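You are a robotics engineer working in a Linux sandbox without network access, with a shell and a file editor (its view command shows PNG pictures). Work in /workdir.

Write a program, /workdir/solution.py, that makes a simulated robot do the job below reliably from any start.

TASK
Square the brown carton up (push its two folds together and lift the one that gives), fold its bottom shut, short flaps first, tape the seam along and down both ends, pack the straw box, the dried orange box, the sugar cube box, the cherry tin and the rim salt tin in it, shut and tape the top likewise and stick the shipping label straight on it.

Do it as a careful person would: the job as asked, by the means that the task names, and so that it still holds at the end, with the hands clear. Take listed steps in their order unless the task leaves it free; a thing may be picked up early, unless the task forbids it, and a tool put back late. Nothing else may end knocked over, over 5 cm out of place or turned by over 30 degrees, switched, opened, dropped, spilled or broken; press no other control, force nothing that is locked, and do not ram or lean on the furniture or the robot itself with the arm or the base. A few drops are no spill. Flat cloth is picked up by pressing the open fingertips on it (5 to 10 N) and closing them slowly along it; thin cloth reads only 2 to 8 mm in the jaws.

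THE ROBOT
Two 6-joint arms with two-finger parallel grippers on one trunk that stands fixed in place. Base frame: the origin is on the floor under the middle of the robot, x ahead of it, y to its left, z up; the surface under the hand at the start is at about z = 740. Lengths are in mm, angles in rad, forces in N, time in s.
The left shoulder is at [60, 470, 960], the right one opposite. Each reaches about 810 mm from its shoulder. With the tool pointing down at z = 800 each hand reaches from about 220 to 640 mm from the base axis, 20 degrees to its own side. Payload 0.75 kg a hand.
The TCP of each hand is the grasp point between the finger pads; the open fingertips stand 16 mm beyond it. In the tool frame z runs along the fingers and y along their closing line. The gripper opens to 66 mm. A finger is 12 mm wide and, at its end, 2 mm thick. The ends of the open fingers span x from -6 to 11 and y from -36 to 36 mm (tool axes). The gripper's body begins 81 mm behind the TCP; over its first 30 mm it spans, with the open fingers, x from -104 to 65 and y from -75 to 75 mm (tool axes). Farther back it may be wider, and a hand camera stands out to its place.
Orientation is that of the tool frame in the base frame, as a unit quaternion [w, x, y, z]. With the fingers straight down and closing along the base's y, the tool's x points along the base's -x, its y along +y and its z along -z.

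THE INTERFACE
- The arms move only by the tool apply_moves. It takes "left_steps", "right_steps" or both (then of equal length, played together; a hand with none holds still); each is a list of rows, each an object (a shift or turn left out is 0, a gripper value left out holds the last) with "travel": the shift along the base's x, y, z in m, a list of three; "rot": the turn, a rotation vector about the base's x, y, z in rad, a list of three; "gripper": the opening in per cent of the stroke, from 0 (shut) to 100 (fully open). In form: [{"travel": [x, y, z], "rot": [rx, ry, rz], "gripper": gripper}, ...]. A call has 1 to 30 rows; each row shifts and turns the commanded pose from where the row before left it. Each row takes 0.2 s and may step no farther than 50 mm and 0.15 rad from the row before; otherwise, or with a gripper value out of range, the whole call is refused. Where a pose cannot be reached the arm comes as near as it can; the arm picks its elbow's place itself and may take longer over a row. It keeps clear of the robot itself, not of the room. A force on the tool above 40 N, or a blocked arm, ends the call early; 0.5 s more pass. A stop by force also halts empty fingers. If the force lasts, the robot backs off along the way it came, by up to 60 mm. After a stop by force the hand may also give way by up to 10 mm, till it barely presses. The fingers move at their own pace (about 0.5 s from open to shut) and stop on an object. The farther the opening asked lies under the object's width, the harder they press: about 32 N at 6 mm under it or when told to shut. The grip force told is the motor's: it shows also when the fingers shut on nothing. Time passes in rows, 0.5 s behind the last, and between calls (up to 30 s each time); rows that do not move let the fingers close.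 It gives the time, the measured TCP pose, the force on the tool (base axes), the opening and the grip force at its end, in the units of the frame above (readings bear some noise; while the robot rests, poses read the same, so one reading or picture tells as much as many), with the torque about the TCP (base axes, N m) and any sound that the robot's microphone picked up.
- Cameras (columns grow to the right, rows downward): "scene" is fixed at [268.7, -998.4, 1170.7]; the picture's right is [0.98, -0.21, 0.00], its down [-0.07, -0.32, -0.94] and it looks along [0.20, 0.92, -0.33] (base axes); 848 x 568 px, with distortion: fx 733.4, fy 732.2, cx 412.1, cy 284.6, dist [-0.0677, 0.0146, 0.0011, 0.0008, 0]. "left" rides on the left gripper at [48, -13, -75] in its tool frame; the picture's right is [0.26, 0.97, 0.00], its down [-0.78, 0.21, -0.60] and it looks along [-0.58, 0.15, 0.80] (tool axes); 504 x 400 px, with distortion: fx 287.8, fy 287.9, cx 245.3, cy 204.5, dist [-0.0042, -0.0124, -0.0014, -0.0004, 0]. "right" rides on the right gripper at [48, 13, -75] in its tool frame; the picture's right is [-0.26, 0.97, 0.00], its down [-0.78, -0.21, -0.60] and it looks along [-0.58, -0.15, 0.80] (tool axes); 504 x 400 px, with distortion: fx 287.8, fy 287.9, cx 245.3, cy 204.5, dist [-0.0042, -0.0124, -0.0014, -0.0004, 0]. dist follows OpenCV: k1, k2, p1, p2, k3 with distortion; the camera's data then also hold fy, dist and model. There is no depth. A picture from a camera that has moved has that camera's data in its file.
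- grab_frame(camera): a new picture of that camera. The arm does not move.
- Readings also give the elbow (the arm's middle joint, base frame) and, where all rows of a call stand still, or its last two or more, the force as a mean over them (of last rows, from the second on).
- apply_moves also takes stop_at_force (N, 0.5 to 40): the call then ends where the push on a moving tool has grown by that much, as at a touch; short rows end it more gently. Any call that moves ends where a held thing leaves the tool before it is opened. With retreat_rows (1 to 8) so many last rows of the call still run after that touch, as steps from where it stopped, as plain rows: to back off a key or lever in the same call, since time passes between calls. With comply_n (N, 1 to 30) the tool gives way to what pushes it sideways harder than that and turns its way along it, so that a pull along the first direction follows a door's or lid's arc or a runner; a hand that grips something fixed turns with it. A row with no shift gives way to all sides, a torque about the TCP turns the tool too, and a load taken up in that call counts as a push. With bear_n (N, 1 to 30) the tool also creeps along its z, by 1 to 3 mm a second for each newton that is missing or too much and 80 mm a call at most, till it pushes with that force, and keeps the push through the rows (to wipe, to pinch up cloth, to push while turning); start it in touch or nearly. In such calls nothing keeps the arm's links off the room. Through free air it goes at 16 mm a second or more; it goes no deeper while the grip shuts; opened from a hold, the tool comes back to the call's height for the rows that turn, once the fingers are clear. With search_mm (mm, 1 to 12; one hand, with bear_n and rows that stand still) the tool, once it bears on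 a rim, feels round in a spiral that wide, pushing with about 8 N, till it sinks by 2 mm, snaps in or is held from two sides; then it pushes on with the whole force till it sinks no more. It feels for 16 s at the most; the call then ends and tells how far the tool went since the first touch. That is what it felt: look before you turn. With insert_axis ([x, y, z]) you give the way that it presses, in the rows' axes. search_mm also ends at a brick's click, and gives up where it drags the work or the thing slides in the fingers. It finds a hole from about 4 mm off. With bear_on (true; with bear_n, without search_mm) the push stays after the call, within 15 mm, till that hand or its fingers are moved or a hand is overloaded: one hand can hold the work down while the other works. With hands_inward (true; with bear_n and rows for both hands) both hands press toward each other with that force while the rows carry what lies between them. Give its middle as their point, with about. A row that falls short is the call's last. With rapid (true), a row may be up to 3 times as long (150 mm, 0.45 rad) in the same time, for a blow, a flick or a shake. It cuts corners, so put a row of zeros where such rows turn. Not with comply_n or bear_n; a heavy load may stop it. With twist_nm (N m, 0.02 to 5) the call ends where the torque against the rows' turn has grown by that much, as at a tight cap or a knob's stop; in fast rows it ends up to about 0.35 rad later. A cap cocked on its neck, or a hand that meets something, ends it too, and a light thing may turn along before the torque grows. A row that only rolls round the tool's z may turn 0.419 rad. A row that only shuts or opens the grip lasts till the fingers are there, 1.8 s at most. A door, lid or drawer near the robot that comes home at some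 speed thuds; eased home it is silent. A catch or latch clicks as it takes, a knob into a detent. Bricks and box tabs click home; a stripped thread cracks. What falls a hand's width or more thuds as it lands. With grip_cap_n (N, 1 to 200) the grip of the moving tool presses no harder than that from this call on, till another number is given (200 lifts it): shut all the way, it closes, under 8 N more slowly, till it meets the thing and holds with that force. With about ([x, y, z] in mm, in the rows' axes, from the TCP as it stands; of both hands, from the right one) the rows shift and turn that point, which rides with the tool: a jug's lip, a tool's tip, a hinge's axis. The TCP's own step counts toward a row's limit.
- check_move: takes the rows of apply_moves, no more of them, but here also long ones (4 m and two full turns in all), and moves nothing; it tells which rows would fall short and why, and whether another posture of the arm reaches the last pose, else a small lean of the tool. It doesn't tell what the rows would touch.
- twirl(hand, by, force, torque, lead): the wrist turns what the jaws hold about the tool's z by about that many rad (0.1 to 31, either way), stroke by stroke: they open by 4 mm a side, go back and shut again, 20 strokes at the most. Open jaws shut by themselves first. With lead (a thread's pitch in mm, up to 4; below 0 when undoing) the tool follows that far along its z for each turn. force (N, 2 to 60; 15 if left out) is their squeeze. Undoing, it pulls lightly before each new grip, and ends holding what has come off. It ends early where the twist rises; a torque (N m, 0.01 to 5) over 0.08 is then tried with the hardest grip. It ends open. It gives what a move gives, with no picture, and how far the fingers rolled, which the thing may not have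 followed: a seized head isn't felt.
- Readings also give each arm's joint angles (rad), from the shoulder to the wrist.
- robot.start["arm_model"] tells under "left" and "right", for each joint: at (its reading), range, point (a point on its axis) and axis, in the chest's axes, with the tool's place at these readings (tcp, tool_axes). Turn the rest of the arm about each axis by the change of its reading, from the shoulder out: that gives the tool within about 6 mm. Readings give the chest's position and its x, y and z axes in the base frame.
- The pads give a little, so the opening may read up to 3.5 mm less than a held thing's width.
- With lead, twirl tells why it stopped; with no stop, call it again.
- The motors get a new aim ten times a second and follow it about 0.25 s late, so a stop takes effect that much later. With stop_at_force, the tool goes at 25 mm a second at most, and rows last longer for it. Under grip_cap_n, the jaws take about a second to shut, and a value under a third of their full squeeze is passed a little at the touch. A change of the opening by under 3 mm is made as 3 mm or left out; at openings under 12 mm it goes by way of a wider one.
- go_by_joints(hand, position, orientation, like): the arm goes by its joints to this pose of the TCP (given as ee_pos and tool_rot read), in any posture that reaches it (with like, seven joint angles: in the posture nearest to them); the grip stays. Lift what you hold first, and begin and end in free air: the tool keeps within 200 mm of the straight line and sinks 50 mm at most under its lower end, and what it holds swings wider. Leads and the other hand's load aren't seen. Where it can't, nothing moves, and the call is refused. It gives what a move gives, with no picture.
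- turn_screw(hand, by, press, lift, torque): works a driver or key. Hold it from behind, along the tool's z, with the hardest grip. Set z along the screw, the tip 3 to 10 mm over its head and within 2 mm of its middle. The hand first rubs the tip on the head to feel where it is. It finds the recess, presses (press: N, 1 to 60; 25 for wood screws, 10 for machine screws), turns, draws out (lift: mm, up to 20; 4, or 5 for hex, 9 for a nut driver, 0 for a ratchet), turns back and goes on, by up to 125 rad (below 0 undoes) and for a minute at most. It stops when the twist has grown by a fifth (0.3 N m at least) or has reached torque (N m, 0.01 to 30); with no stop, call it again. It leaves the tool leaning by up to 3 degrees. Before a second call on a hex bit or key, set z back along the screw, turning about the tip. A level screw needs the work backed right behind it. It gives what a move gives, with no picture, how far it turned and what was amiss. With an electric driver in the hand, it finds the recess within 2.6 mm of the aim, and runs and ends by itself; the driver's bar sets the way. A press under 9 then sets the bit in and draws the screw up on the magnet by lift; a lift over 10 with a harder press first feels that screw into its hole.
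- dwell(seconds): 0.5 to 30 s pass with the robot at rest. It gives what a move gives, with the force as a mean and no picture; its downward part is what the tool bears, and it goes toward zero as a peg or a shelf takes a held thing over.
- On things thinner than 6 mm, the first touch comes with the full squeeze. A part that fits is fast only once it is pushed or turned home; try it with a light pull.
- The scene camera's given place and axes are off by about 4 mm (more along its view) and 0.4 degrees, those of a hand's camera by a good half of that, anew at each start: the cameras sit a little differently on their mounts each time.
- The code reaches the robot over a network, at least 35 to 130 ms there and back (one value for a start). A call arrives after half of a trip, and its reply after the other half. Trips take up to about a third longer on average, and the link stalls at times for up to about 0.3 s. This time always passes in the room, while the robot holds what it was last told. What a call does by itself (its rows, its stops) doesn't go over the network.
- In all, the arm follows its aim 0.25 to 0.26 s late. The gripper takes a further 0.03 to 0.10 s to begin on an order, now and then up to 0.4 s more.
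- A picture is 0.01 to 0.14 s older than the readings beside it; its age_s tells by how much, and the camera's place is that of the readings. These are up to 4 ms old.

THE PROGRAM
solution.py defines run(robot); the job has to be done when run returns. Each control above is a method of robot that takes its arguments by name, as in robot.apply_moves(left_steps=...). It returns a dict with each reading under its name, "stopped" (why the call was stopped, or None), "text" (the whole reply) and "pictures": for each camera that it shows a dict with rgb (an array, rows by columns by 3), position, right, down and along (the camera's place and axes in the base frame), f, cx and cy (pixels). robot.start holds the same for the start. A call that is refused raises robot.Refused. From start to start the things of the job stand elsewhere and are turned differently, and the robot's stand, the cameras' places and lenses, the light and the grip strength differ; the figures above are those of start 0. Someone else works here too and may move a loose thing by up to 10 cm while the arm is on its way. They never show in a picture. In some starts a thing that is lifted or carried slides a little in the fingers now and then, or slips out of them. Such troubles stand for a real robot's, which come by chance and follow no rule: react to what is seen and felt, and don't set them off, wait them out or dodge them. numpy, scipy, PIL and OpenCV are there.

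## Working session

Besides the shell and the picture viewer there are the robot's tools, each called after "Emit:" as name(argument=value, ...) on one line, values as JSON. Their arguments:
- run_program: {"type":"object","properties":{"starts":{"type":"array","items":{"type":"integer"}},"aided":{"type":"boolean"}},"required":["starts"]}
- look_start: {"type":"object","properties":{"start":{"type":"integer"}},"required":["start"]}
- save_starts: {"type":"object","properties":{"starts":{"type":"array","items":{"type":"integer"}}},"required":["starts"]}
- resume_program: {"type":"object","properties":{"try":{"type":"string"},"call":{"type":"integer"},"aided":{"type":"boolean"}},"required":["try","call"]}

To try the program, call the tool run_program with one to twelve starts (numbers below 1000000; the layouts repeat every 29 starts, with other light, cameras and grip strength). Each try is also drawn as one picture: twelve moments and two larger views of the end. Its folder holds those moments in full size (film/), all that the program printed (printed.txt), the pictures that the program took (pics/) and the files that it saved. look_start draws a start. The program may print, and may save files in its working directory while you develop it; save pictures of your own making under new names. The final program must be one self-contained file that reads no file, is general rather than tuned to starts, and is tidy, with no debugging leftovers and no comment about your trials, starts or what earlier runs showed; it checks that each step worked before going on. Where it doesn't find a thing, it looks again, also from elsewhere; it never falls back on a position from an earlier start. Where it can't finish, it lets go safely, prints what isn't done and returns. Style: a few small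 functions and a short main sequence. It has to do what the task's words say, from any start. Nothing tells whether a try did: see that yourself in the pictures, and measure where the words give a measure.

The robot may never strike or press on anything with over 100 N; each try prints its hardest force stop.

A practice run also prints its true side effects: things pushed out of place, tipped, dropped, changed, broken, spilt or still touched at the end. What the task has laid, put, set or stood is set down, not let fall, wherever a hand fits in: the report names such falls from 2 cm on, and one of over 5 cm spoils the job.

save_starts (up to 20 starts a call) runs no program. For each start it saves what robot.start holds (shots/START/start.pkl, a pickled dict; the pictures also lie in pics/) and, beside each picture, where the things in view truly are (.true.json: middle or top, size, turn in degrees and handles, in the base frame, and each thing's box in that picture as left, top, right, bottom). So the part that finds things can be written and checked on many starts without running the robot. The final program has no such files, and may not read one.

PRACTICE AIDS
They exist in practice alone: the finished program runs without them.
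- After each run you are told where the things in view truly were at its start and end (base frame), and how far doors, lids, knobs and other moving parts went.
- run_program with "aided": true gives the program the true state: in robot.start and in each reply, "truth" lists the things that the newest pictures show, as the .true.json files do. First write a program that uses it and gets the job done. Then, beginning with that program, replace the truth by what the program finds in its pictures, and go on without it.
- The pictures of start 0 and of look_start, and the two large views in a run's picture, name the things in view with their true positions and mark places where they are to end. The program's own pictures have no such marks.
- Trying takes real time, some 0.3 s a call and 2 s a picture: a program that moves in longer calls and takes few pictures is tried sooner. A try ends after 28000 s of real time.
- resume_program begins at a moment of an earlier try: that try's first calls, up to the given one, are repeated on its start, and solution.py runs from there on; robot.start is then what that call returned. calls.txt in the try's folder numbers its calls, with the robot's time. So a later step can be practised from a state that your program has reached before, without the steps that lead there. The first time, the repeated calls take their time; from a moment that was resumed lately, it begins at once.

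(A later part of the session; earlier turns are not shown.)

```bash
cd /workdir; sed -n 400,700p core.py; cat merge.py head.txt whole.py t15.py fake.py dev.py
```

```text
        r2 = np.minimum(x * x + y * y, 1.6)
        scale = 1 + r2 * (k1 + r2 * (k2 + r2 * k3))
        u = x * scale + 2 * p1 * x * y + p2 * (r2 + 2 * x * x)
        v = y * scale + p1 * (r2 + 2 * y * y) + 2 * p2 * x * y
        return np.stack([u, v], -1) * self.matrix[[0, 1], [0, 1]] + self.matrix[:2, 2]

    def sample(self, image, points, outside=0):
        uv = self.project(points)
        return map_coordinates(image, [uv[..., 1], uv[..., 0]], order=1, cval=outside)

    def on_level(self, pixels, z):
        flat = cv2.undistortPoints(np.asarray(pixels, float).reshape(-1, 1, 2), self.matrix, self.dist).reshape(-1, 2)
        rays = np.c_[flat, np.ones(len(flat))] @ self.pose[:3, :3].T
        return self.pose[:3, 3] + rays * ((z - self.pose[2, 3]) / rays[:, 2:])


# ---------------------------------------------------------------- fitting shapes to pictures

CUBE = np.array([[i, j, k] for i in (-0.5, 0.5) for j in (-0.5, 0.5) for k in (-0.5, 0.5)])


def block(centre, size, axes=np.eye(3)):
    return np.asarray(centre, float) + (CUBE * size) @ axes.T


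def drum(centre, diameter, height):
    ring = np.linspace(0, 360, 32, endpoint=False)
    return centre + np.array([(cos(a) * diameter / 2, sin(a) * diameter / 2, z * height) for a in ring for z in (-0.5, 0.5)])


def ramp(image, low, high):
    return np.clip((image - low) / (high - low), 0, 1)


def hulls(view, parts, camera=None):
    """The picture of convex parts: their corners' pixels, the order round each, and the mask of all."""
    pixels = view.project(parts, camera)
    rings = [cv2.convexHull(p.astype(np.float32), returnPoints=False)[:, 0] for p in pixels]
    mask = np.zeros(view.bright.shape, np.uint8)
    for p, ring in zip(pixels, rings):
        cv2.fillConvexPoly(mask, np.round(p[ring] * 8).astype(np.int32), 1, shift=3)
    return pixels, rings, cv2.morphologyEx(mask, cv2.MORPH_CLOSE, np.ones((5, 5), np.uint8))


def spots(parts, marks):
    """Points on edges, each given as part, corner, next corner and share of the way."""
    part, first, second = marks[:, :3].astype(int).T
    return parts[part, first] * (1 - marks[:, 3:]) + parts[part, second] * marks[:, 3:]


def outline(view, parts, camera=None, spacing=6):
    """Marks along the parts' common outline, with their pixels and outward normals."""
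    pixels, rings, mask = hulls(view, parts, camera)
    marks, normals = [(0, 0, 0, 0)], [(0, 0)]
    for part, (p, ring) in enumerate(zip(pixels, rings)):
        for i, j in zip(ring, np.roll(ring, -1)):
            edge = p[j] - p[i]
            length = np.linalg.norm(edge)
            if 0.5 * spacing < length < 2000:
                normal = vec(edge[1], -edge[0]) / length
                count = max(1, int(length / spacing))
                marks += [(part, i, j, (k + 0.5) / count) for k in range(count)]
                normals += [normal * np.sign(normal @ (p[i] - p.mean(0)))] * count
    marks, normals = np.array(marks, float)[1:], np.array(normals, float)[1:]
    at = view.project(spots(parts, marks), camera)
    beyond = at + 2 * normals
    keep = map_coordinates(mask, [beyond[:, 1], beyond[:, 0]], order=0, cval=1) == 0
    return marks[keep], at[keep], normals[keep]


def find_steps(inside, outside, at, normals, reach):
    """Along each normal, the pixel where 'inside' gives way to 'outside', and whether there is one."""
    along = np.arange(-reach - 3, reach + 3.1, 0.5)
    line = at[:, None] + normals[:, None] * along[None, :, None]
    ins, outs = (map_coordinates(image, [line[..., 1], line[..., 0]], order=1) for image in (inside, outside))
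    ins, outs = (np.lib.stride_tricks.sliding_window_view(a, 13, axis=1) for a in (ins, outs))
    score = ins[..., :5].mean(2) * outs[..., 8:].mean(2)
    best = np.argmax(score * (1 - 0.2 * np.abs(along[6:-6]) / reach), 1)
    rows = np.arange(len(at))
    share = ins[rows, best] / (ins[rows, best] + outs[rows, best] + 1e-3)
    return score[rows, best] > 0.5, at + normals * (along[best + 6] + (share.sum(1) - 6.5) / 2)[:, None]


def fit(pictures, build, start, sigma, reaches, spacing=6):
    """Adjust the numbers of a shape, build(numbers), until its outline lies on the pictures' edges.

    Each picture is a view, its images of inside and outside, and which of the parts they show.
    Returns the numbers and the share of the outline's visible marks that found their edge."""
    numbers = np.array(start, float)
    for reach in reaches:
        parts, matches, seen = build(numbers), [], 0
        for view, (inside, outside), which in pictures:
            marks, at, normals = outline(view, parts[which], spacing=spacing)
            if len(marks):
                found, edge = find_steps(inside, outside, at, normals, reach)
                matches.append((view, which, marks[found], edge[found], normals[found]))
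                seen += (map_coordinates(inside + outside, [at[:, 1], at[:, 0]], order=0) > 0.5).sum()

        def misses(x):
            shape = build(x)
            return np.concatenate([((view.project(spots(shape[which], marks)) - edge) * normals).sum(1)
                                   for view, which, marks, edge, normals in matches] + [(x - start) / sigma])

        numbers = least_squares(misses, numbers, loss="soft_l1", f_scale=max(0.5, reach / 8),
                                x_scale=sigma, max_nfev=8).x
    return numbers, (np.abs(misses(numbers)[:-len(numbers)]) < 1.5).sum() / max(seen, 25)


def agreement(view, inside, outside, parts):
    """The share of the parts' visible outline that lies on an edge of the picture; 1 if next to none is visible."""
    _, at, normals = outline(view, parts)
    found, edge = find_steps(inside, outside, at, normals, 3)
    seen = (map_coordinates(inside + outside, [at[:, 1], at[:, 0]], order=0) > 0.5).sum()
    return (found & (np.linalg.norm(edge - at, axis=1) < 2)).sum() / seen if seen > 30 else 1


def overlap(views, colours, parts):
    """How many more pixels of their own colour than of another these parts cover."""
    return sum((hulls(view, parts)[2] * np.subtract(*colours(view))).sum() for view in views)


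def layers(views, colours, which=slice(None)):
    return [(view, colours(view), which) for view in views]


def search(views, parts, colours, headings, allowed=None):
    """The score, and the x, y and heading, at which these parts cover the most of their colour with the least round them."""
    xs, ys, height = np.arange(80, 880, 4.0), np.arange(-740, 720, 4.0), parts[..., 2].mean()
    grid = np.stack([*np.meshgrid(xs, ys, indexing="ij"), np.full((len(xs), len(ys)), TABLE + height)], -1)
    inside, outside = np.sum([[view.sample(image, grid) for image in colours(view)] for view in views], 0)
    evidence = (inside / np.maximum(inside + outside, 1)).astype(np.float32)
    half, best = int(np.abs(parts[..., :2]).max() / 2.8) + 7, (-1, None)
    for heading in headings:
        mask = np.zeros((2 * half + 1,) * 2, np.uint8)
        for corners in parts @ turn(Z, heading).T:
            cv2.fillConvexPoly(mask, cv2.convexHull(np.round(corners[:, 1::-1] / 4 + half).astype(np.int32)), 1)
        rim = cv2.dilate(mask, cv2.getStructuringElement(cv2.MORPH_ELLIPSE, (13, 13))) - mask
        score = cv2.filter2D(evidence, -1, mask / mask.sum() - rim / rim.sum(), borderType=cv2.BORDER_CONSTANT)
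        if allowed:
            score[~allowed(grid[..., :2])] = -1
        i, j = np.unravel_index(score.argmax(), score.shape)
        if score[i, j] > best[0]:
            best = score[i, j], vec(xs[i], ys[j], heading)
    return best


# ---------------------------------------------------------------- the carton's shape

LENGTH, WIDTH, BOARD, FLAP = 240.0, 170.0, 3.6, 86.0
HINGE_HEIGHTS = 51.0, 47.0      # of the long and the short flaps, from the walls' middle


def carton_parts(square, bottom=(0, 0, 0, 0), top=(0, 0, 0, 0)):
    """Walls and flaps round the carton's middle: x along it, y across it, z to its top.

    square is the angle at the folds; the flaps' angles go front, right, back, left, and 90 is shut."""
    across = vec(-cos(square), sin(square), 0) * WIDTH / 2
    corners = [X * LENGTH / 2 - across, -X * LENGTH / 2 - across, -X * LENGTH / 2 + across, X * LENGTH / 2 + across]
    parts = []
    for i in range(4):
        first, second = corners[i], corners[(i + 1) % 4]
        span, along, height = np.linalg.norm(second - first), unit(second - first), HINGE_HEIGHTS[i % 2]
        inward = vec(along[1], -along[0], 0)
        middle = (first + second - inward * BOARD) / 2
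        parts.append(block(middle, (span, BOARD, 2 * height), np.column_stack([along, inward, Z])))
        for end, angle in ((-Z, bottom[i]), (Z, top[i])):
            out, face = end * cos(angle) + inward * sin(angle), inward * cos(angle) - end * sin(angle)
            parts.append(block(middle + end * height + out * FLAP / 2, (span - 4, BOARD, FLAP),
                               np.column_stack([along, face, out])))
    return np.array(parts)


def on_table(x, y, heading, z=0):
    return pose((x, y, TABLE + z), turn(Z, heading))


LYING = np.column_stack([Y, Z, X])      # the carton on its front wall, its top away from the robot
FLAT = apply(pose(Z * (BOARD + WIDTH / 2 * sin(2)), LYING), carton_parts(2))
FINGERTIPS = np.array([[(x, side * (STROKE / 2 + y), z)
                        for z, xs, ys in ((16, (-1.2, 8.6), (0, 1.5)), (-6, (-7, 12.9), (1, 11.7)))
                        for x in xs for y in ys] for side in (1, -1)])


# ---------------------------------------------------------------- finding the flat carton, and calibrating on it

def fit_fingers(arm, views):
    """Find the camera's place on the hand from where the open fingertips show."""
    for reach in (18, 8, 4, 3):
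        matches = []
        for view in views:
            view.place()
            marks, at, normals = outline(view, FINGERTIPS, view.mounted, spacing=4)
            light = ramp(view.bright / np.percentile(view.bright[:150], 70), 0.35, 0.8)
            found, edge = find_steps(1 - light, light, at, normals, reach)
            found &= spots(FINGERTIPS, marks)[:, 2] > -4
            matches.append((view, spots(FINGERTIPS, marks[found]), edge[found], normals[found]))

        def misses(x):
            return np.concatenate([((view.project(points, shifted(view.mounted, x - arm.mount[:3])) - edge) * normals)
                                   .sum(1) for view, points, edge, normals in matches] + [x / 2.5])

        arm.mount[:3] = least_squares(misses, arm.mount[:3], loss="soft_l1", f_scale=0.5).x


def fit_arms(arms, views, place):
    """Find the errors of the arms' readings, and the flat carton's place, from pictures of it."""
    spread = np.r_[np.radians([1, 0.7, 0.7, 2, 2, 2, 0.25, 0.25, 0.25]), 1.5, 1.5, 1.5]
    sigma, start = np.r_[100, 100, 20, spread, spread], np.r_[place, np.zeros(24)]
    numbers, images = start, [view.cardboard() for view in views]

    def adopt(x):
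        for arm, errors in zip(arms, x[3:].reshape(2, -1)):
            arm.offset, arm.mount[3:], arm.tip = np.split(errors, (6, 9))
        for view in views:
            view.place()
        return apply(on_table(*x[:3]), FLAT)

    for reach in (36, 24, 12, 6, 3, 3):
        parts, matches = adopt(numbers), []
        for view, (inside, outside) in zip(views, images):
            marks, at, normals = outline(view, parts, spacing=9)
            found, edge = find_steps(inside, outside, at, normals, reach)
            matches.append((view, marks[found], edge[found], normals[found]))

        def misses(x):
            shape = adopt(x)
            return np.concatenate([((view.project(spots(shape, marks)) - edge) * normals).sum(1)
                                   for view, marks, edge, normals in matches] + [2 * (x - start) / sigma])

        numbers = least_squares(misses, numbers, loss="soft_l1", f_scale=max(0.5, reach / 8),
                                x_scale=sigma, max_nfev=5).x
    parts = adopt(numbers)
    return numbers[:3], sorted(agreement(view, *image, parts) for view, image in zip(views, images))[2]


DOWN = turn(Y, 180)


def viewpoint(arm, eye, target, down):
    """The tool pose that puts the camera at eye, with target above the picture's middle."""
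    axes = axes_from(np.subtract(target, eye), y=np.asarray(down, float)) @ turn(X, -10)
    return pose(eye, axes) @ inverse(arm.camera)


def parked(arm):
    return arm.solve(pose((290, 440 * arm.side, 1100), turn(Z, -20 * arm.side) @ DOWN))


def park(rig, *arms):
    rig.swing({arm: parked(arm) for arm in arms}, {arm: STROKE for arm in arms})


def varied_postures(arm, target, count):
    """Joint angles that show the target to the arm's camera and differ as much as may be."""
    chance, found = np.random.default_rng(0), []
    for _ in range(1500):
        eye = chance.uniform((220, -60, 1040), (480, 430, 1260)) * (1, arm.side, 1)
        tool = viewpoint(arm, eye, target, turn(Z, chance.uniform(-180, 180)) @ X)
        if tool[2, 3] > 980 and tool[0, 3] < 500 and tool[2, 2] < -0.3:
            found += [q for q in arm.solutions(tool, 0.35) if q[4] > 0.35 and abs(q[3]) < 1.5 and abs(q[5]) < 2]
    found, chosen = np.array(found), [parked(arm)]
    for _ in range(count):
        apart = np.linalg.norm((found[:, None] - np.array(chosen)) * (3, 3, 2, 1, 1, 0.7), axis=2).min(1)
        chosen.append(found[apart.argmax()])
    return sorted(chosen[1:], key=lambda q: q[5])


def overview(rig, arm, across):
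    tool = viewpoint(arm, (330, 170 * arm.side + across, 1230), (440, across, TABLE), X)
    rig.swing({arm: arm.solve(tool)})
    view = rig.look(arm)
    park(rig, arm)
    return view


def survey(rig):
    """Find the flat carton and calibrate both arms on it. Returns its pose, and the pictures."""
    views = []
    for across in (0, 150, -150):
        views += [overview(rig, arm, across) for arm in rig.arms]
        score, place = search(views, FLAT, View.cardboard, range(-45, 46, 3))
        if score > 0.5:
            break
    else:
        raise Failed("the flat carton was not found")
    for arm in rig.arms:
        for q in varied_postures(arm, vec(*place[:2], TABLE), 8):
            rig.swing({arm: q})
            views.append(rig.look(arm))
        park(rig, arm)
        fit_fingers(arm, [view for view in views if view.arm is arm])
    views.append(overview(rig, rig.left, across))
    place, agreed = fit_arms(rig.arms, views, place)
    for arm in rig.arms:
        arm.q = arm.true_joints(arm.q)
    print('survey agreement', round(agreed, 2))
    if agreed < 0.55:
        raise Failed("the pictures of the flat carton do not agree")
    return on_table(*place), views
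"""core + see + steps + job -> final.py, without the development hooks"""
import ast,re,sys
HOOKS={'angles','show','snap','gun','tp','item','where','mark','lab'}
def debug(node):
    if isinstance(node,ast.Assign):
        t=ast.unparse(node.targets[0]); return t.endswith('.dbg') or t.startswith('rig.mem')
    if isinstance(node,ast.Expr) and isinstance(node.value,ast.Call):
< truncated lines 307-332 >
...n and load will take. Lengths are in mm, forces in N, and angles in
degrees unless they are the joints'.
"""
import sys; sys.path.insert(0,'/workdir')
from gun import *
import job
job.Rig=DevRig
run=logged(job.run)
from fake import *
import job,see
from job import *
def stub(g):
    def find(s,views,t=0): s.dbg=0,0,0; s.pose=on_table(*s.pose[:2,3],bearing(s.pose[:3,0]),s.floor); return True
    Thing.find=find
    Fake.look=lambda s,arm=None:None
    def item(s,it,tag,arm=None,grip=None):
        s.tag=it.name[:3]+'-'+tag
        if tag=='seen': s.O.pop(it.name,0); s.cur=it
        
    Fake.item=item; Fake.where=Fake.tp=lambda *a:0; Fake.lab=lambda s,t:setattr(s,'tag','lab-'+t); Fake.heard=property(lambda s:'rip'*9,lambda s,v:0); job.has_gun=lambda rig:True; Fake.dbg=0
    Fake.gun=lambda s,t:(setattr(s,'tag','gun-'+t),s.skip.update(('roll','handle','nose')) if t!='let go' else s.skip.clear())
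    def mark(s,n): s.tag='after-'+n
    Fake.mark=mark
    Fake.width=lambda s,arm:22 if not hasattr(s,'cur') or s.cur.name=='tape gun' else s.cur.size[1]
    def loc(rig,guess,upper=(0,0,0,0),arms=None,squares=(90,)):
        arms=arms or rig.arms; t=rig.tag; rig.tag='locate'
        for back,aside in((60,230),(130,120))[:3-len(arms)]:
            rig.swing({arm: aim_camera(arm, guess[:3, 3], [(-back - more, (aside + more) * arm.side, 330) for more in (0, 50, 100)]) for arm in arms})
        rig.tag='after-locate-'+t
        return guess,squares[0],upper
    import see
    def lat(rig,e,p,d):
        rig.swing({rig.left: aim_camera(rig.left, e[:3, 3], [(-130,110,230) + vec(-0.6, 1, 0) * more for more in (0, 40, 80)])}); return e
    def ins(rig,carton,item):
        target = apply(carton, (item.slot[0], 0, 0)); back = unit((rig.left.shoulder - target) * (1, 1, 0))
        rig.swing({rig.left: aim_camera(rig.left, target, [back * by + Z * 330 for by in range(40, 200, 30)])}); return True
    job.label_at=lat; job.shows_inside=ins; job.persist=lambda n,step,rec:step(0)
    job.locate=loc; job.gun_in_hand=lambda rig:pose((-52,-16,-4),turn(Y,-47)@turn(X,180))
def whole(g):
    stub(g); b=Bench.__new__(Bench); b.items,b.gun,b.label,b.flat=things_of(g.i); b.plan(g); b.gun_home=b.gun.pose
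    make_room(g,b); erect(g,b); close_end(g,b); turn_upright(g,b)
    fill(g,b); close_end(g,b); g.O['box']=(b.carton,(247,177,105)); g.skip.add('label'); stick_label(g,b)
def one(i):
    import io,contextlib
    with contextlib.redirect_stdout(io.StringIO()): return check(whole,[i],6,True)
if __name__=='__main__':
    import multiprocessing as mp; B={}
    for b in mp.Pool(2).map(one,[int(a) for a in sys.argv[1:]] or range(29),1):
        for k,v in b.items(): B.setdefault(k,[]).extend(v)
    for k,v in B.items():
        if 'carton' not in k and 'handle/take' not in k and 'arms/fold_long' not in k: print('  ',k,' '.join(v[:12]),f'(+{len(v)-12})' if len(v)>12 else '')
"""offline reach + collision check"""
from lay import *
from scipy.spatial.distance import cdist
import functools
def boxpts(lo,hi,n=(3,3,2)): return np.stack(np.meshgrid(*[np.linspace(a,b,k) for a,b,k in zip(lo,hi,n)],indexing='ij'),-1).reshape(-1,3)
@functools.cache
def handpts(w):
    P=[boxpts((-22,-75,-105),(22,75,-78),(2,7,2)),boxpts((45,-30,-97),(65,30,-75),(2,3,2)),boxpts((-103,-22,-135),(-60,22,-98),(3,3,3)),boxpts((-30,-30,-200),(30,30,-105),(2,2,4))]
    for s in(1,-1):
        for z,xs,t in((16,(-1.2,8.6),2),(-6,(-7,12.9),11.7),(-28,(-17,20),17),(-50,(-27,27),20),(-78,(-27,27),20)):
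            P.append([(x,s*(w/2+y),z) for x in xs for y in(0,t)])
    return np.vstack(P)
def sd(P,M,size):
    q=np.abs(apply(inverse(M),P))-np.array(size)/2
    return np.linalg.norm(np.maximum(q,0),axis=-1)+np.minimum(q.max(-1),0)
def obstacles(i):
    t=truth(i); F=on_table(*flat(t)); O={}
    for k,v in t.items():
        if 'carton' in k or 'label' in k or 'gun' in k: continue
        O[k]=(pose(v['centre'],turn(Z,v['yaw'])),v['size'])
    l=t['shipping label']; M=pose(l['centre'],turn(Z,l['yaw']+90))
    O['label']=(M,(114,76,2)); O['feeder']=(M@pose((26,0,-38)),(106,100,74))
    G=F@pose((39,-313,29),turn(Z,5))
    if os.path.exists('/workdir/guns.pkl'):
        g=pickle.load(open('/workdir/guns.pkl','rb')).get(i)
        if g is not None: G=pose(g['centre'],turn(Z,g['yaw']))
    O['roll']=(G@pose((36.5,9.5,-2)),(100,100,54)); O['handle']=(G@pose((-88,-17,0)),(130,20,36)); O['nose']=(G@pose((115,-35,0)),(80,56,58))
    O['platform']=(pose((32,0,683)),(300,1600,300)); O['table']=(pose((600,0,690)),(700,2000,100))
    O['leaflet']=(F@pose((215+45,-50,120),turn(Y,22)),(4,330,260))
    return O,F,G
class Fake(Rig):
    def __init__(s,i):
        s.i=i; s.O,s.F,s.G=obstacles(i); s.left,s.right=s.arms=Arm('left',1),Arm('right',-1); s.mem={}; s.tag=''; s.near={}; s.skip=set(); s.worst={}; s.held={}
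        for a in s.arms: a.q=a.read=parked(a); a.w=66
    def resync(s,a): pass
    def angles(s,tag=''): s.tag=tag or s.tag
    def show(s,*a): pass
    def force(s,a): return np.array([0,0,100.*(apply(a.goal,(-1.2,0,16))[2]<(852 if 'box' in s.O else 740))])
    def snap(s,*a,**k): pass
    def mark(s,*a): pass
    def call(s,*a,**k): pass
    def settle(s,*a,**k): pass
    def jump(s,arm,q): arm.q=arm.read=q
    def width(s,arm): return arm.w
    def body(s,arm):
        T,pts,_=arm.chain(arm.q); sh,el,wr=pts[0],pts[2],pts[3]
        H=apply(T,handpts(arm.w)); A=np.vstack([np.linspace(wr,el,7),np.linspace(el,sh,6)[1:4]])
        if arm in s.held: H=np.vstack([H,apply(T,s.held[arm])])
        return np.vstack([H,A]),np.r_[np.zeros(len(H)),np.full(len(A),38)]
    def note(s,k,d):
        k=k+'/'+s.fn
        if d<s.near.get(k,(1e9,))[0]: s.near[k]=(d,s.tag)
    def play(s,tracks,grips=None,loads=None,**o):
        for a,w in (grips or {}).items(): a.w=w
        f=sys._getframe(1)
        while f.f_code.co_name in('move','go','swing','grip','bear','both','above','press','lift','roll','dab','<genexpr>'): f=f.f_back
        s.fn=f.f_code.co_name; O=[(k,inverse(M),np.array(z)/2) for k,(M,z) in s.O.items() if k not in s.skip]
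        Rm=np.array([o[1][:3,:3].T for o in O]); Tm=np.array([o[1][:3,3] for o in O])[:,None]; Hm=np.array([o[2] for o in O])[:,None]; B={}
        for i in range(max(map(len,tracks.values()))):
            for a,tr in tracks.items():
                q=tr[min(i,len(tr)-1)]; s.note(a.name[0]+'-jointstep',15-np.abs(q-a.q).max()*30); a.q=a.read=q
                P,r=B[a]=s.body(a); D=np.abs(P@Rm+Tm)-Hm; E=np.maximum(D,0); D=(np.sqrt((E*E).sum(-1))+np.minimum(D.max(-1),0)-r).min(1)
                for (k,_,_),d in zip(O,D):
                    if d<20: s.note(a.name[0]+'-'+k,d+(10 if k=='table' else 0))
                s.note(a.name[0]+'-reach',605-np.linalg.norm(a.chain(q)[1][3]-a.shoulder))
                s.note(a.name[0]+'-range',np.degrees(min((q-LOW).min(),(HIGH-q).min())))
            (P,r),(Q,u)=[B[a] if a in B else B.setdefault(a,s.body(a)) for a in s.arms]
            if P[:,1].min()-Q[:,1].max()<100: s.note('arms',(cdist(P,Q)-r[:,None]-u).min()-8)
        return True
def check(fn,layouts=range(29),lim=8,quiet=False):
    B={}
    for i in layouts:
        g=Fake(i)
        try: fn(g)
        except Failed as e: B.setdefault(f'FAIL@{g.tag}:{str(e)[:14]}',[]).append(str(i))
        for k,(d,t) in g.near.items():
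            if d<lim: B.setdefault(f'{k}@{t}',[]).append(f'{i}:{d:.0f}')
    if not quiet:
        for k,v in B.items(): print('  ',k,' '.join(v[:12]),f'(+{len(v)-12})' if len(v)>12 else '')
    return B

from see import *
def things_of(i):
    t=truth(i); items=all_items(); gun=tape_gun(); lab=shipping_label(on_table(*flat(t)))
    for it in items: it.pose=on_table(*t[it.name]['centre'][:2],t[it.name]['yaw'])
    g=pickle.load(open('/workdir/guns.pkl','rb'))[i]; gun.pose=on_table(*g['centre'][:2],g['yaw'])
    l=t['shipping label']; lab.pose=on_table(*l['centre'][:2],l['yaw']+90)
    return items,gun,lab,on_table(*flat(t))
import pickle,sys,os
from core import *
np.set_printoptions(suppress=True,linewidth=200,precision=2)
class DevRig(Rig):
    n=0; verbose=True
    def __init__(s,robot):
        s.truth={}; s.mem={}; s.states={}; super().__init__(robot)
    def take(s,r):
        s.seen=[]
        for t in r.get('truth') or []: s.truth[t['name']]=t; s.seen.append(t['name'])
        return super().take(r)
    def call(s,control,**k):
        r=super().call(control,**k); s.n+=1
        if control=='apply_moves':
            with open('load.pkl','ab') as f: pickle.dump([(a.name,a.q,a.true_joints(a.read),a.slack,s.force(a),np.array(r[a.name+'_wrist_torque'])) for a in s.arms],f)
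        extra=[l for l in r['text'].split('\n') if not l.startswith(('stops so far','left_','right_','time_s','chest','left joints','right joints','pictures','truth'))]
        if extra and control!='grab_frame': print(f'  #{s.n} >>',extra)
        return r
    def show(s,tag='',*arms):
        for a in arms or s.arms:
            t,g=a.tool,a.goal
            print(f"#{s.n} {tag} {a.name[0]} p{np.round(t[:3,3]).astype(int)} e{np.round(t[:3,3]-g[:3,3],1)} er{np.round(np.degrees(rotvec(t[:3,:3]@g[:3,:3].T)),1)} F{np.round(s.force(a)).astype(int)} w{s.width(a)} q{np.round(a.read,1)}")
    def snap(s,cam='scene',tag=''):
        cam=getattr(cam,'name',cam)
        r=s.call('grab_frame',camera=cam); p=r['pictures'][cam]; name=f'p_{s.n:03d}{tag}_{cam}'
        cv2.imwrite(name+'.png',p['rgb'][:,:,::-1])
        pickle.dump(dict(pic=p,truth=r.get('truth'),r={k:v for k,v in s.reply.items() if k not in('pictures','truth')},arms=s.arms,tones=s.tones),open(name+'.pkl','wb'))
        return p
    def look(s,arm=None,tag=''):
        name=arm.name if arm else 'scene'
        view=View(s.snap(name,tag),arm); s.tones.setdefault(name,view.balance(s.tones.get(name))); return view
    def angles(s,tag=''):
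        import io,contextlib
        b=io.StringIO()
        with contextlib.redirect_stdout(b): s._angles('')
        l=b.getvalue().split(' ',1)[1].strip(); print(f'#{s.n} {tag}',l if l!=getattr(s,'_last','') else '='); s._last=l
    def _angles(s,tag=''):
        t=s.truth; c=t.get('brown carton',{}); i=t.get('brown carton inside',{})
        short=lambda k:''.join(w[0] if w not in('back','bottom') else {'back':'k','bottom':'B'}[w] for w in k.split()[2:]).replace('tf','T').replace('Bf','B')
        print(f'#{s.n} {tag}','front' ,c.get('centre') if 'brown carton' in s.seen else None,c.get('yaw'),c.get('tilt'),'in',i.get('top'),i.get('yaw'),' '.join(f"{short(k)}={t[k]['now']:.{1 if 'wall' in k else 0}f}" for k in sorted(s.seen) if 'now' in t[k] and 'carton' in k and abs(t[k]['now'])>.9 and 'back wall' not in k))
    def item(s,it,tag,arm=None,grip=None):
        t=s.truth.get({'tape gun':'red tape gun'}.get(it.name,it.name),{}); fresh='' if t.get('name') in s.seen else 'STALE'
        out=f"#{s.n} {it.name[:6]} {tag} true {t.get('centre')} {t.get('yaw')} tilt {t.get('tilt')} {fresh}"
        if tag=='seen': out+=f" est {np.round(it.dbg[1],1)} score {it.dbg[0]:.2f} m {it.dbg[2]:.2f}"
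        if arm: out+=f" w {s.width(arm)} e {np.round(arm.tool[:3,3]-arm.goal[:3,3],1)} F {np.round(s.force(arm))}"
        if grip is not None: out+=f" held {np.round(apply(arm.tool@inverse(grip),Z*it.size[2]/2),1)}"
        print(out)
    def lab(s,tag):
        t=s.truth['shipping label']; print(f'#{s.n} label {tag}',t['centre'],t['yaw'],'tilt',t['tilt'],t['foot_top_z'],{k:v for k,v in t.items() if k not in('name','centre','size','yaw','tilt','foot_top_z','box')} if tag=='dabbed' else '','' if 'shipping label' in s.seen else 'STALE','e',np.round(s.right.tool[:3,3]-s.right.goal[:3,3]),'F',np.round(s.force(s.right)),np.round(s.force(s.left)))
    def where(s,C,square=0,flaps=()):
        print(f'#{s.n} located',np.round(C[:3,3],1),round(bearing(C[:3,0])-90,1),'sq',round(square,1),np.round(flaps),'m',round(s.dbg[1],2),end=' | '); s.angles()
    def mark(s,name):
        while name in s.states: name+='2'
        d={k:v for k,v in s.__dict__.items() if k not in('robot','reply','states')}
        s.states[name]=pickle.dumps(d); pickle.dump(s.states,open('marks.pkl','wb')); print(f'== mark {name} at call {s.n}')
    @classmethod
    def resume(cls,robot,run,name):
        s=cls.__new__(cls); s.states=pickle.load(open(f'/workdir/runs/{run}/marks.pkl','rb'))
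        s.__dict__.update(pickle.loads(s.states[name])); s.robot=robot; s.heard=''
        s.states={k:s.states[k] for k in list(s.states)[:list(s.states).index(name)+1]}
        for a in s.arms: a.adrift=getattr(a,'adrift',False); a.load=np.pad(a.load,(0,6-len(a.load)))
        s.take(robot.start); pickle.dump(s.states,open('marks.pkl','wb')); return s
DOWN=turn(Y,180)
def cal0(rig):
    rig.left.offset=np.radians([0.53,-0.1,0.1,-0.14,-2.0,0.3]); rig.left.mount=vec(3.8,1.4,-3.6,*np.radians([.19,-.43,0]))
    rig.right.offset=np.radians([1.48,0.0,-0.02,-3.08,-1.0,1.97]); rig.right.mount=vec(-1.9,-.2,2.5,*np.radians([-.25,-.15,0]))
    for a in rig.arms: rig.resync(a)
def viewpose(arm,eye,at,down):
    return pose(eye,axes_from(np.array(at,float)-eye,y=np.array(down,float)))@inverse(arm.camera)
def load(f):
    d=pickle.load(open(f,'rb')); cam=f.split('_')[-1][:-4]
    arm={'left':d['arms'][0],'right':d['arms'][1]}.get(cam); v=View(d['pic'],arm); v.d=d; v.balance(d.get('tones',{}).get(cam)); return v
def ortho(v,frame,ur,vr,s=3,grid=20,gamma=.55):
    """picture of the xy plane of frame; x to the right, y up"""
    u=np.arange(ur[0],ur[1],1/s); w=np.arange(vr[1],vr[0],-1/s); U,V=np.meshgrid(u,w)
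    uv=v.project(apply(frame,np.stack([U,V,0*U],-1))).astype(np.float32)
    im=cv2.remap(v.rgb[:,:,::-1],uv[...,0],uv[...,1],cv2.INTER_CUBIC); im=np.clip(255*(im/255.)**gamma,0,255).astype(np.uint8); o=im.copy()
    for a in range(int(np.ceil(ur[0]/grid))*grid,ur[1],grid):
        c=int((a-ur[0])*s); cv2.line(o,(c,0),(c,9999),(0,255,0),1); cv2.putText(im,str(a),(c+2,12),0,.4,(0,255,255),1)
    for a in range(int(np.ceil(vr[0]/grid))*grid,vr[1],grid):
        c=int((vr[1]-a)*s); cv2.line(o,(0,c),(9999,c),(0,255,0),1); cv2.putText(im,str(a),(2,c-2),0,.4,(0,255,255),1)
    return cv2.addWeighted(im,.75,o,.25,0)

def overlay(v,parts,colours=None,size=200,pad=14,reach=3):
    marks,at,n=outline(v,parts,spacing=4)
    if len(at)<5: return None
    c=(at.min(0)+at.max(0))/2; r=np.ptp(at,axis=0).max()/2+pad; s=size/2/r
    M=np.array([[s,0,size/2-s*c[0]],[0,s,size/2-s*c[1]]]); im=cv2.warpAffine(v.rgb[:,:,::-1],M,(size,size),flags=cv2.INTER_CUBIC)
    im=np.clip(255*(im/255.)**.7,0,255).astype(np.uint8); P=lambda p:tuple(np.round(M@np.r_[p,1]).astype(int).tolist())
    if colours:
        f,e=find_steps(*colours(v),at,n,reach)
        for p in e[f]: cv2.circle(im,P(p),1,(255,0,0),-1)
    for p in at: cv2.circle(im,P(p),0,(0,255,0),-1)
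    return im
def sheet(ims,cols,name='/workdir/v/m.png'):
    ims=[i for i in ims if i is not None]; ims+=[ims[0]*0]*(-len(ims)%cols)
    cv2.imwrite(name,np.vstack([np.hstack(ims[k:k+cols]) for k in range(0,len(ims),cols)]))
```

```bash
cd /workdir; tail -30 runs/097_start84/log.txt | cut -c1-220; cat merge.py; cat head.txt; cat gun.py | head -60
```

```text
#573 to [148   9  55] beta 48 roller 142 5 across -9 psi 54 F 2 0 e [ 0. -0.  3.] #573  =
  #575 >> ['heard: rip']
#575 to [136   9  55] beta 47 roller 131 9 across -6 psi 54 F 12 -4 e [-0. -1.  1.] #575  =
#576 to [136   9  55] beta 47 roller 131 8 across -6 psi 54 F 11 -6 e [-0. -1.  1.] #576  =
#577 to [148   9  55] beta 48 roller 146 8 across -8 psi 53 F -7 -3 e [-0. -1.  3.] #577  =
#578 to [148  27  55] beta 48 roller 146 29 across -7 psi 52 F 1 -0 e [-1. -0.  1.] #578  =
  #580 >> ['heard: rip']
#580 to [136  27  55] beta 47 roller 134 33 across -3 psi 52 F 12 -8 e [-2. -0. -3.] #580  =
  #581 >> ['heard: rip, snap, rip']
#581 to [136  60  55] beta 47 roller 133 61 across -6 psi 52 F 7 2 e [-4. -1.  3.] #581  =
  #582 >> ['heard: snap']
#582 to [156 -35  38] beta 47 roller 160 -30 across -8 psi 34 F 1 -9 e [ 1. -1. -1.] #582  =
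rips [2, 7, 4] True
#587 back gun [530.0, -335.0, 937.0] -5.0 63 786.0 grip at [-56.9 -20.6 -15.7] beta 49.6 w 21.8 F 32.7 e [1. 1. 1.] [ 0.09  1.71 -2.9 ] 
#588 nose down gun [546.0, -334.0, 842.0] -3.0 32 736.0 grip at [-59.  -21.  -11.3] beta 44.9 w 22.0 F 32.0 e [3. 1. 6.] [-0.08  0.76 -2.77] 
#590 lying gun [512.0, -334.0, 769.0] -3.0 0 740.0 grip at [-54.8 -20.2  -1. ] beta 12.1 w 21.8 F 13.2 e [ 0. -0. -1.] [-0.16  0.46 -2.65] 
#592 let go gun [512.0, -333.0, 769.0] -3.0 0 740.0 grip at [-53.5 -21.3 142.6] beta 12.2 w 45.8 F 0.2 e [ 1.  0. -0.] [-0.09  0.88 -2.74] 
#594 tape g seen true [512.0, -333.0, 769.0] -3.0 tilt 0 STALE est [ 508.1 -339.3   -3.4] score 0.85 m 0.96
#599 located [410.5 -70.9 792.8] 59.5 sq 88.0 [90 90 90 90] m 0.74 | #599  front [371.0, -145.0, 792.0] 149.0 90 in [415.0, -70.0, 748.0] 149.0 kT=90 fT=90 lT=90 lw=87.8 rT=90 rw=87.8
== mark taped2 at call 599
#602 shippi seen true [538.0, -546.0, 815.0] -57.0 tilt 0  est [ 531.5 -554.8   33. ] score 0.87 m 0.67
askew -15 20 25 -1
Trying again, as the right arm cannot reach [ 468. -516.  963.].
#611 shippi seen true [538.0, -546.0, 815.0] -57.0 tilt 0  est [ 531.5 -552.9   33.2] score 0.89 m 0.76
askew -15 30 25 -1
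Trying again, as the right arm cannot reach [ 474. -515.  971.].
#620 shippi seen true [538.0, -546.0, 815.0] -57.0 tilt 0  est [ 532.3 -553.3   33.1] score 0.88 m 0.84
askew -30 20 25 -1
Stopped, as the right arm cannot reach [ 457. -515.  961.]. Not done: sticking the label on.
DONE
"""core + see + steps + job -> final.py, without the development hooks"""
import ast,re,sys
HOOKS={'angles','show','snap','gun','tp','item','where','mark','lab'}
def debug(node):
    if isinstance(node,ast.Assign):
        t=ast.unparse(node.targets[0]); return t.endswith('.dbg') or t.startswith('rig.mem')
    if isinstance(node,ast.Expr) and isinstance(node.value,ast.Call):
        f=node.value.func
        if isinstance(f,ast.Attribute) and ast.unparse(f.value)=='rig' and f.attr in HOOKS: return True
        if isinstance(f,ast.Name) and f.id=='print': return not ast.unparse(node.value.args[0]).lstrip('f').startswith(("'Trying","\"Trying","'The carton","\"Stopped","'Stopped"))
    return False
def strip(src):
    lines=src.split('\n')
    for n in sorted((n for n in ast.walk(ast.parse(src)) if debug(n)),key=lambda n:(-n.lineno,-n.col_offset)):
        assert n.lineno==n.end_lineno; l=lines[n.lineno-1]; a,b=l[:n.col_offset],l[n.end_col_offset:]
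        lines[n.lineno-1]=(a.rstrip().rstrip(';')+b if a.strip() else a+b.lstrip('; ') if b.strip() else None)
    return '\n'.join(l for l in lines if l is not None)
imports,body=set(),[]
for f in 'core see steps job'.split():
    out=[]
    for l in strip(open(f+'.py').read()).split('\n'):
        if re.match(r'(import|from) ',l):
            if '*' not in l: imports.add(l)
        else: out.append(l)
    body.append('\n'.join(out).strip('\n'))
std=sorted(l for l in imports if not re.search('cv2|numpy|scipy',l)); ext=sorted((l for l in imports if l not in std),key=lambda l:(l[0]=='f',l))
open('final.py','w').write(open('head.txt').read()+'\n'.join(std)+'\n\n'+'\n'.join(ext)+'\n\n'+'\n\n\n'.join(body)+'\n')
src=open('final.py').read(); compile(src,'final.py','exec')
print(len(src.split('\n')),'lines; longest',max(map(len,src.split('\n'))),'; semicolons:',[l.strip()[:60] for l in src.split('\n') if re.search(r'\); ',l)])
"""Erect a flat carton, tape its bottom, pack five things in it, tape its top and stick a label on it.

The arms are soft and their readings are off, so they are first calibrated on pictures of the flat carton, and every
move is aimed beyond its goal by what sag, friction and load will take. Lengths are in mm, forces in N, and angles in
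degrees unless they are the joints'.
"""
from dev import *
from steps import *
ROLLER=vec(142,-50,0)
def gun_at(roller,s,psi):
    u=-Z*cos(psi)-s*sin(psi); w=np.cross(Z,s)
    return pose(roller,axes_from(w,x=u))@pose(-ROLLER)
def gs(g,tag=''):
    t=g.truth['red tape gun']; R=g.right
    print(g.n,tag,'gun',t['centre'],t['yaw'],t['tilt'],'in hand',np.round(apply(inverse(R.tool),np.array([t['centre'],t['handles'][0]])+(4,-2,0))).tolist() if 'red tape gun' in g.seen else None,{k:g.truth[k] for k in g.seen if 'tape' in k and 'gun' not in k})
def held(g):
    T=g.truth['red tape gun']; p=apply(inverse(g.right.tool),np.array([T['centre'],T['handles'][0]])+(4,-2,0)); d=p[0]-p[1]
    beta=np.degrees(np.arctan2(d[2],d[0])); w=unit(np.cross(d,-Y)); u=turn(w,-np.degrees(np.arctan2(17,93.5)))@unit(d)
    return inverse(pose(p[0],np.column_stack([u,np.cross(w,u),w]))),beta
def dense(key,step=25):
    out=[key[0]]
    for a,b in zip(key,key[1:]):
        a,b=np.array(a,float),np.array(b,float); n=int(np.ceil(max(np.linalg.norm((b-a)[:2]),abs(b-a)[2]*3.3)/step))
        out+=[a+(b-a)*(i+1)/n for i in range(n)]
    return out
class Tp:
    def __init__(t,g,c,h):
        t.g,t.c,t.s=g,vec(*c),level(h+90); t.known=set(g.truth); t.H,_=held(g)
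    def P(t,a,z,psi,x=0): return gun_at(t.c+t.s*a+Z*z+np.cross(Z,t.s)*x,t.s,psi)@t.H
    def rip(t): return 'heard: rip' in t.g.reply['text']
    def rep(t,tag,ang=True):
        g=t.g; R=g.right; h,b=held(g); r=apply(R.tool@inverse(h),ROLLER)-t.c; F=g.force(R); u=(R.tool@inverse(h))[:3,0]
        print(f'#{g.n} {tag} beta {b:.0f} roller along {r@t.s:.0f} across {r@np.cross(Z,t.s):.0f} z {r[2]:.0f} psi {np.degrees(np.arctan2(-u@t.s,-u[2])):.0f} F {F@t.s:.0f} {F[2]:.0f}',{k:g.truth[k] for k in g.seen if k not in t.known} or '',end=' ')
        g.angles() if ang else print()
def _gun(g,tag=''):
    T=g.truth['red tape gun']; H,b=held(g); R=g.right
    print(f'#{g.n} {tag} gun',T['centre'],T['yaw'],T['tilt'],T['foot_top_z'][0],'grip at',np.round(H[:3,3],1),f'beta {b:.1f} w {g.width(R)} F',g.reply['right_gripper_force'],'e',np.round(R.tool[:3,3]-R.goal[:3,3]),np.round(R.read[3:],2),'' if 'red tape gun' in g.seen else 'STALE')
DevRig.gun=_gun
def true_gun(g):
    T=g.truth['red tape gun']; return pose(np.array(T['centre'])+(4,-2,0),turn(Z,T['yaw']))
def _tp(g,C,stage):
    R=g.right; h,b=held(g); G=inverse(C)@R.tool@inverse(h); r=apply(G,ROLLER); u=G[:3,0]; F=g.force(R)@C[:3,:3]
    e=(R.tool[:3,3]-R.goal[:3,3])@C[:3,:3]
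    print(f'#{g.n} to {np.round(stage).astype(int)} beta {b:.0f} roller {r[0]:.0f} {ON_BOTTOM-r[2]:.0f} across {r[1]:.0f} psi {np.degrees(np.arctan2(-u[0],-u[2])):.0f} F {F[0]:.0f} {F[2]:.0f} e {np.round(e)}',end=' '); g.angles()
DevRig.tp=_tp
def logged(f):
    import contextlib,traceback
    def run(robot):
        with open('log.txt','w',buffering=1) as o, contextlib.redirect_stdout(o):
            try: f(robot); print('DONE')
            except Failed as e: print('FAILED',e); cv2.imwrite('p_999_scene.png',robot.grab_frame(camera='scene')['pictures']['scene']['rgb'][:,:,::-1])
            except Exception: print('FAILED',traceback.format_exc()[-900:])
        L=open('log.txt').read().split('\n'); print('\n'.join(l[:110] for l in L if l.startswith(('Trying','FAILED','Stopped','The carton','label off'))), [l[8:] for l in L if l.startswith('== mark')][-1:])
    return run
```

```bash
cd /workdir; cat t34.py; cat t35.py; cat lay.py | head -30; cat tr.sh ed.py
```

```text
from t23 import *
import time
for i in range(29):
    b=Bench.__new__(Bench); b.items,b.gun,b.label,b.flat=things_of(i); t=time.time(); print(i,end=' '); b.plan(g)
print(time.time()-t)
from t23 import *
def hand(grip,gap):
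    up=turn(Y,-30)@Z
    return hand_at(on_wall(grip, Y, up, 90 - 13 * grip[2, :3] @ up, gap),66)
import io,contextlib
for i in range(29):
    b=Bench.__new__(Bench); b.items,b.gun,b.label,b.flat=things_of(i)
    with contextlib.redirect_stdout(io.StringIO()): b.plan(g)
    first=standing(*b.taping,ON_FLAPS)@pose(-Z*26); last=standing(*b.packing,ON_BOTTOM)@pose(Z*26)@pose(axes=turn(Y,180))
    st=standing(*b.short,ON_FLAPS)@ pose(axes=turn(Z, -90) @ LYING)@ pose(axes=turn(X, 90))
    c=[round(min(clearance(hand(p,gp),b.gun.solids()) for gp in (0,25))) for p in(first,last)]+[round(clearance(hand_at(at_ends(st,25)[1],66),b.gun.solids()))]
    if min(c)<30: print(i,np.round(b.packing),np.round(b.short),c,round(hand(last,0)[:,2].min()-740),round(hand(first,0)[:,2].min()-740))
from dev import *
import json,glob
def truth(i):
    t={}
    for f in glob.glob(f'/workdir/shots/{i}/pics/*.true.json'):
        for x in json.load(open(f))['things']: t[x['name']]=x
    return t
def flat(t):
    k='brown carton inside'
    if 'brown carton' in t: c=t['brown carton']; p=vec(*c['centre'][:2],0); h=c['yaw']+90
    else: c=t[k]; h=c['yaw']+90; p=vec(*c['top'][:2],0)+turn(Z,h)@X*45
    p=p-turn(Z,h)@Y*85; return p[0],p[1],h
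if __name__=='__main__':
  W=np.full((5*330,6*330,3),255,np.uint8)
  for i in range(29):
    t=truth(i); x,y,h=flat(t); im=W[(i//6)*330:(i//6+1)*330,(i%6)*330:(i%6+1)*330]
    px=lambda p:np.round(np.stack([165-p[...,1]/4.4,300-(p[...,0]-100)/3.2*.727-60],-1)).astype(np.int32)
    def rect(x,y,h,a,b,col): cv2.polylines(im,[px(apply(on_table(x,y,h),[(-a/2,-b/2,0),(a/2,-b/2,0),(a/2,b/2,0),(-a/2,b/2,0)]))],True,col,1)
    rect(x,y,h,274,410,(0,90,160)); rect(100,0,0,164,1400,(90,90,90))
    for k,v in t.items():
        if 'carton' not in k and 'size' in v and 'centre' in v: rect(*v['centre'][:2],v['yaw'],*v['size'][:2],(0,0,255) if 'gun' in k else (200,0,0) if 'label' in k else (0,130,0))
    cv2.circle(im,tuple(px(vec(450,0,0))),2,(0,0,0),-1); cv2.putText(im,f'{i}: {x:.0f},{y:.0f},{h:.0f}',(5,40),0,.55,(0,0,0),1)
  cv2.imwrite('v/lay.png',np.vstack([W[r*330+20:r*330+240] for r in range(5)]))
#!/bin/bash
# tr.sh run_start [before] [max lines] [width]
grep -B${2:-5} "^Trying\|^Stopped" runs/$1/log.txt | grep -v "^Trying\|^--" | sed 's/the commanded pose is now the measured one//; s/(the readings are from after the stop)//; s/approached as far as the arm can//; s/front \[/[/; s/\.0\([],]\)/\1/g' | cut -c1-${4:-200} | head -${3:-40}
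def sub(f,a,b,n=1):
    s=open(f).read(); assert s.count(a)==n,(f,a[:60],s.count(a)); open(f,'w').write(s.replace(a,b))
def span(f,a,b,new):
    s=open(f).read(); i=s.index(a); j=s.index(b,i); open(f,'w').write(s[:i]+new+s[j:])
```

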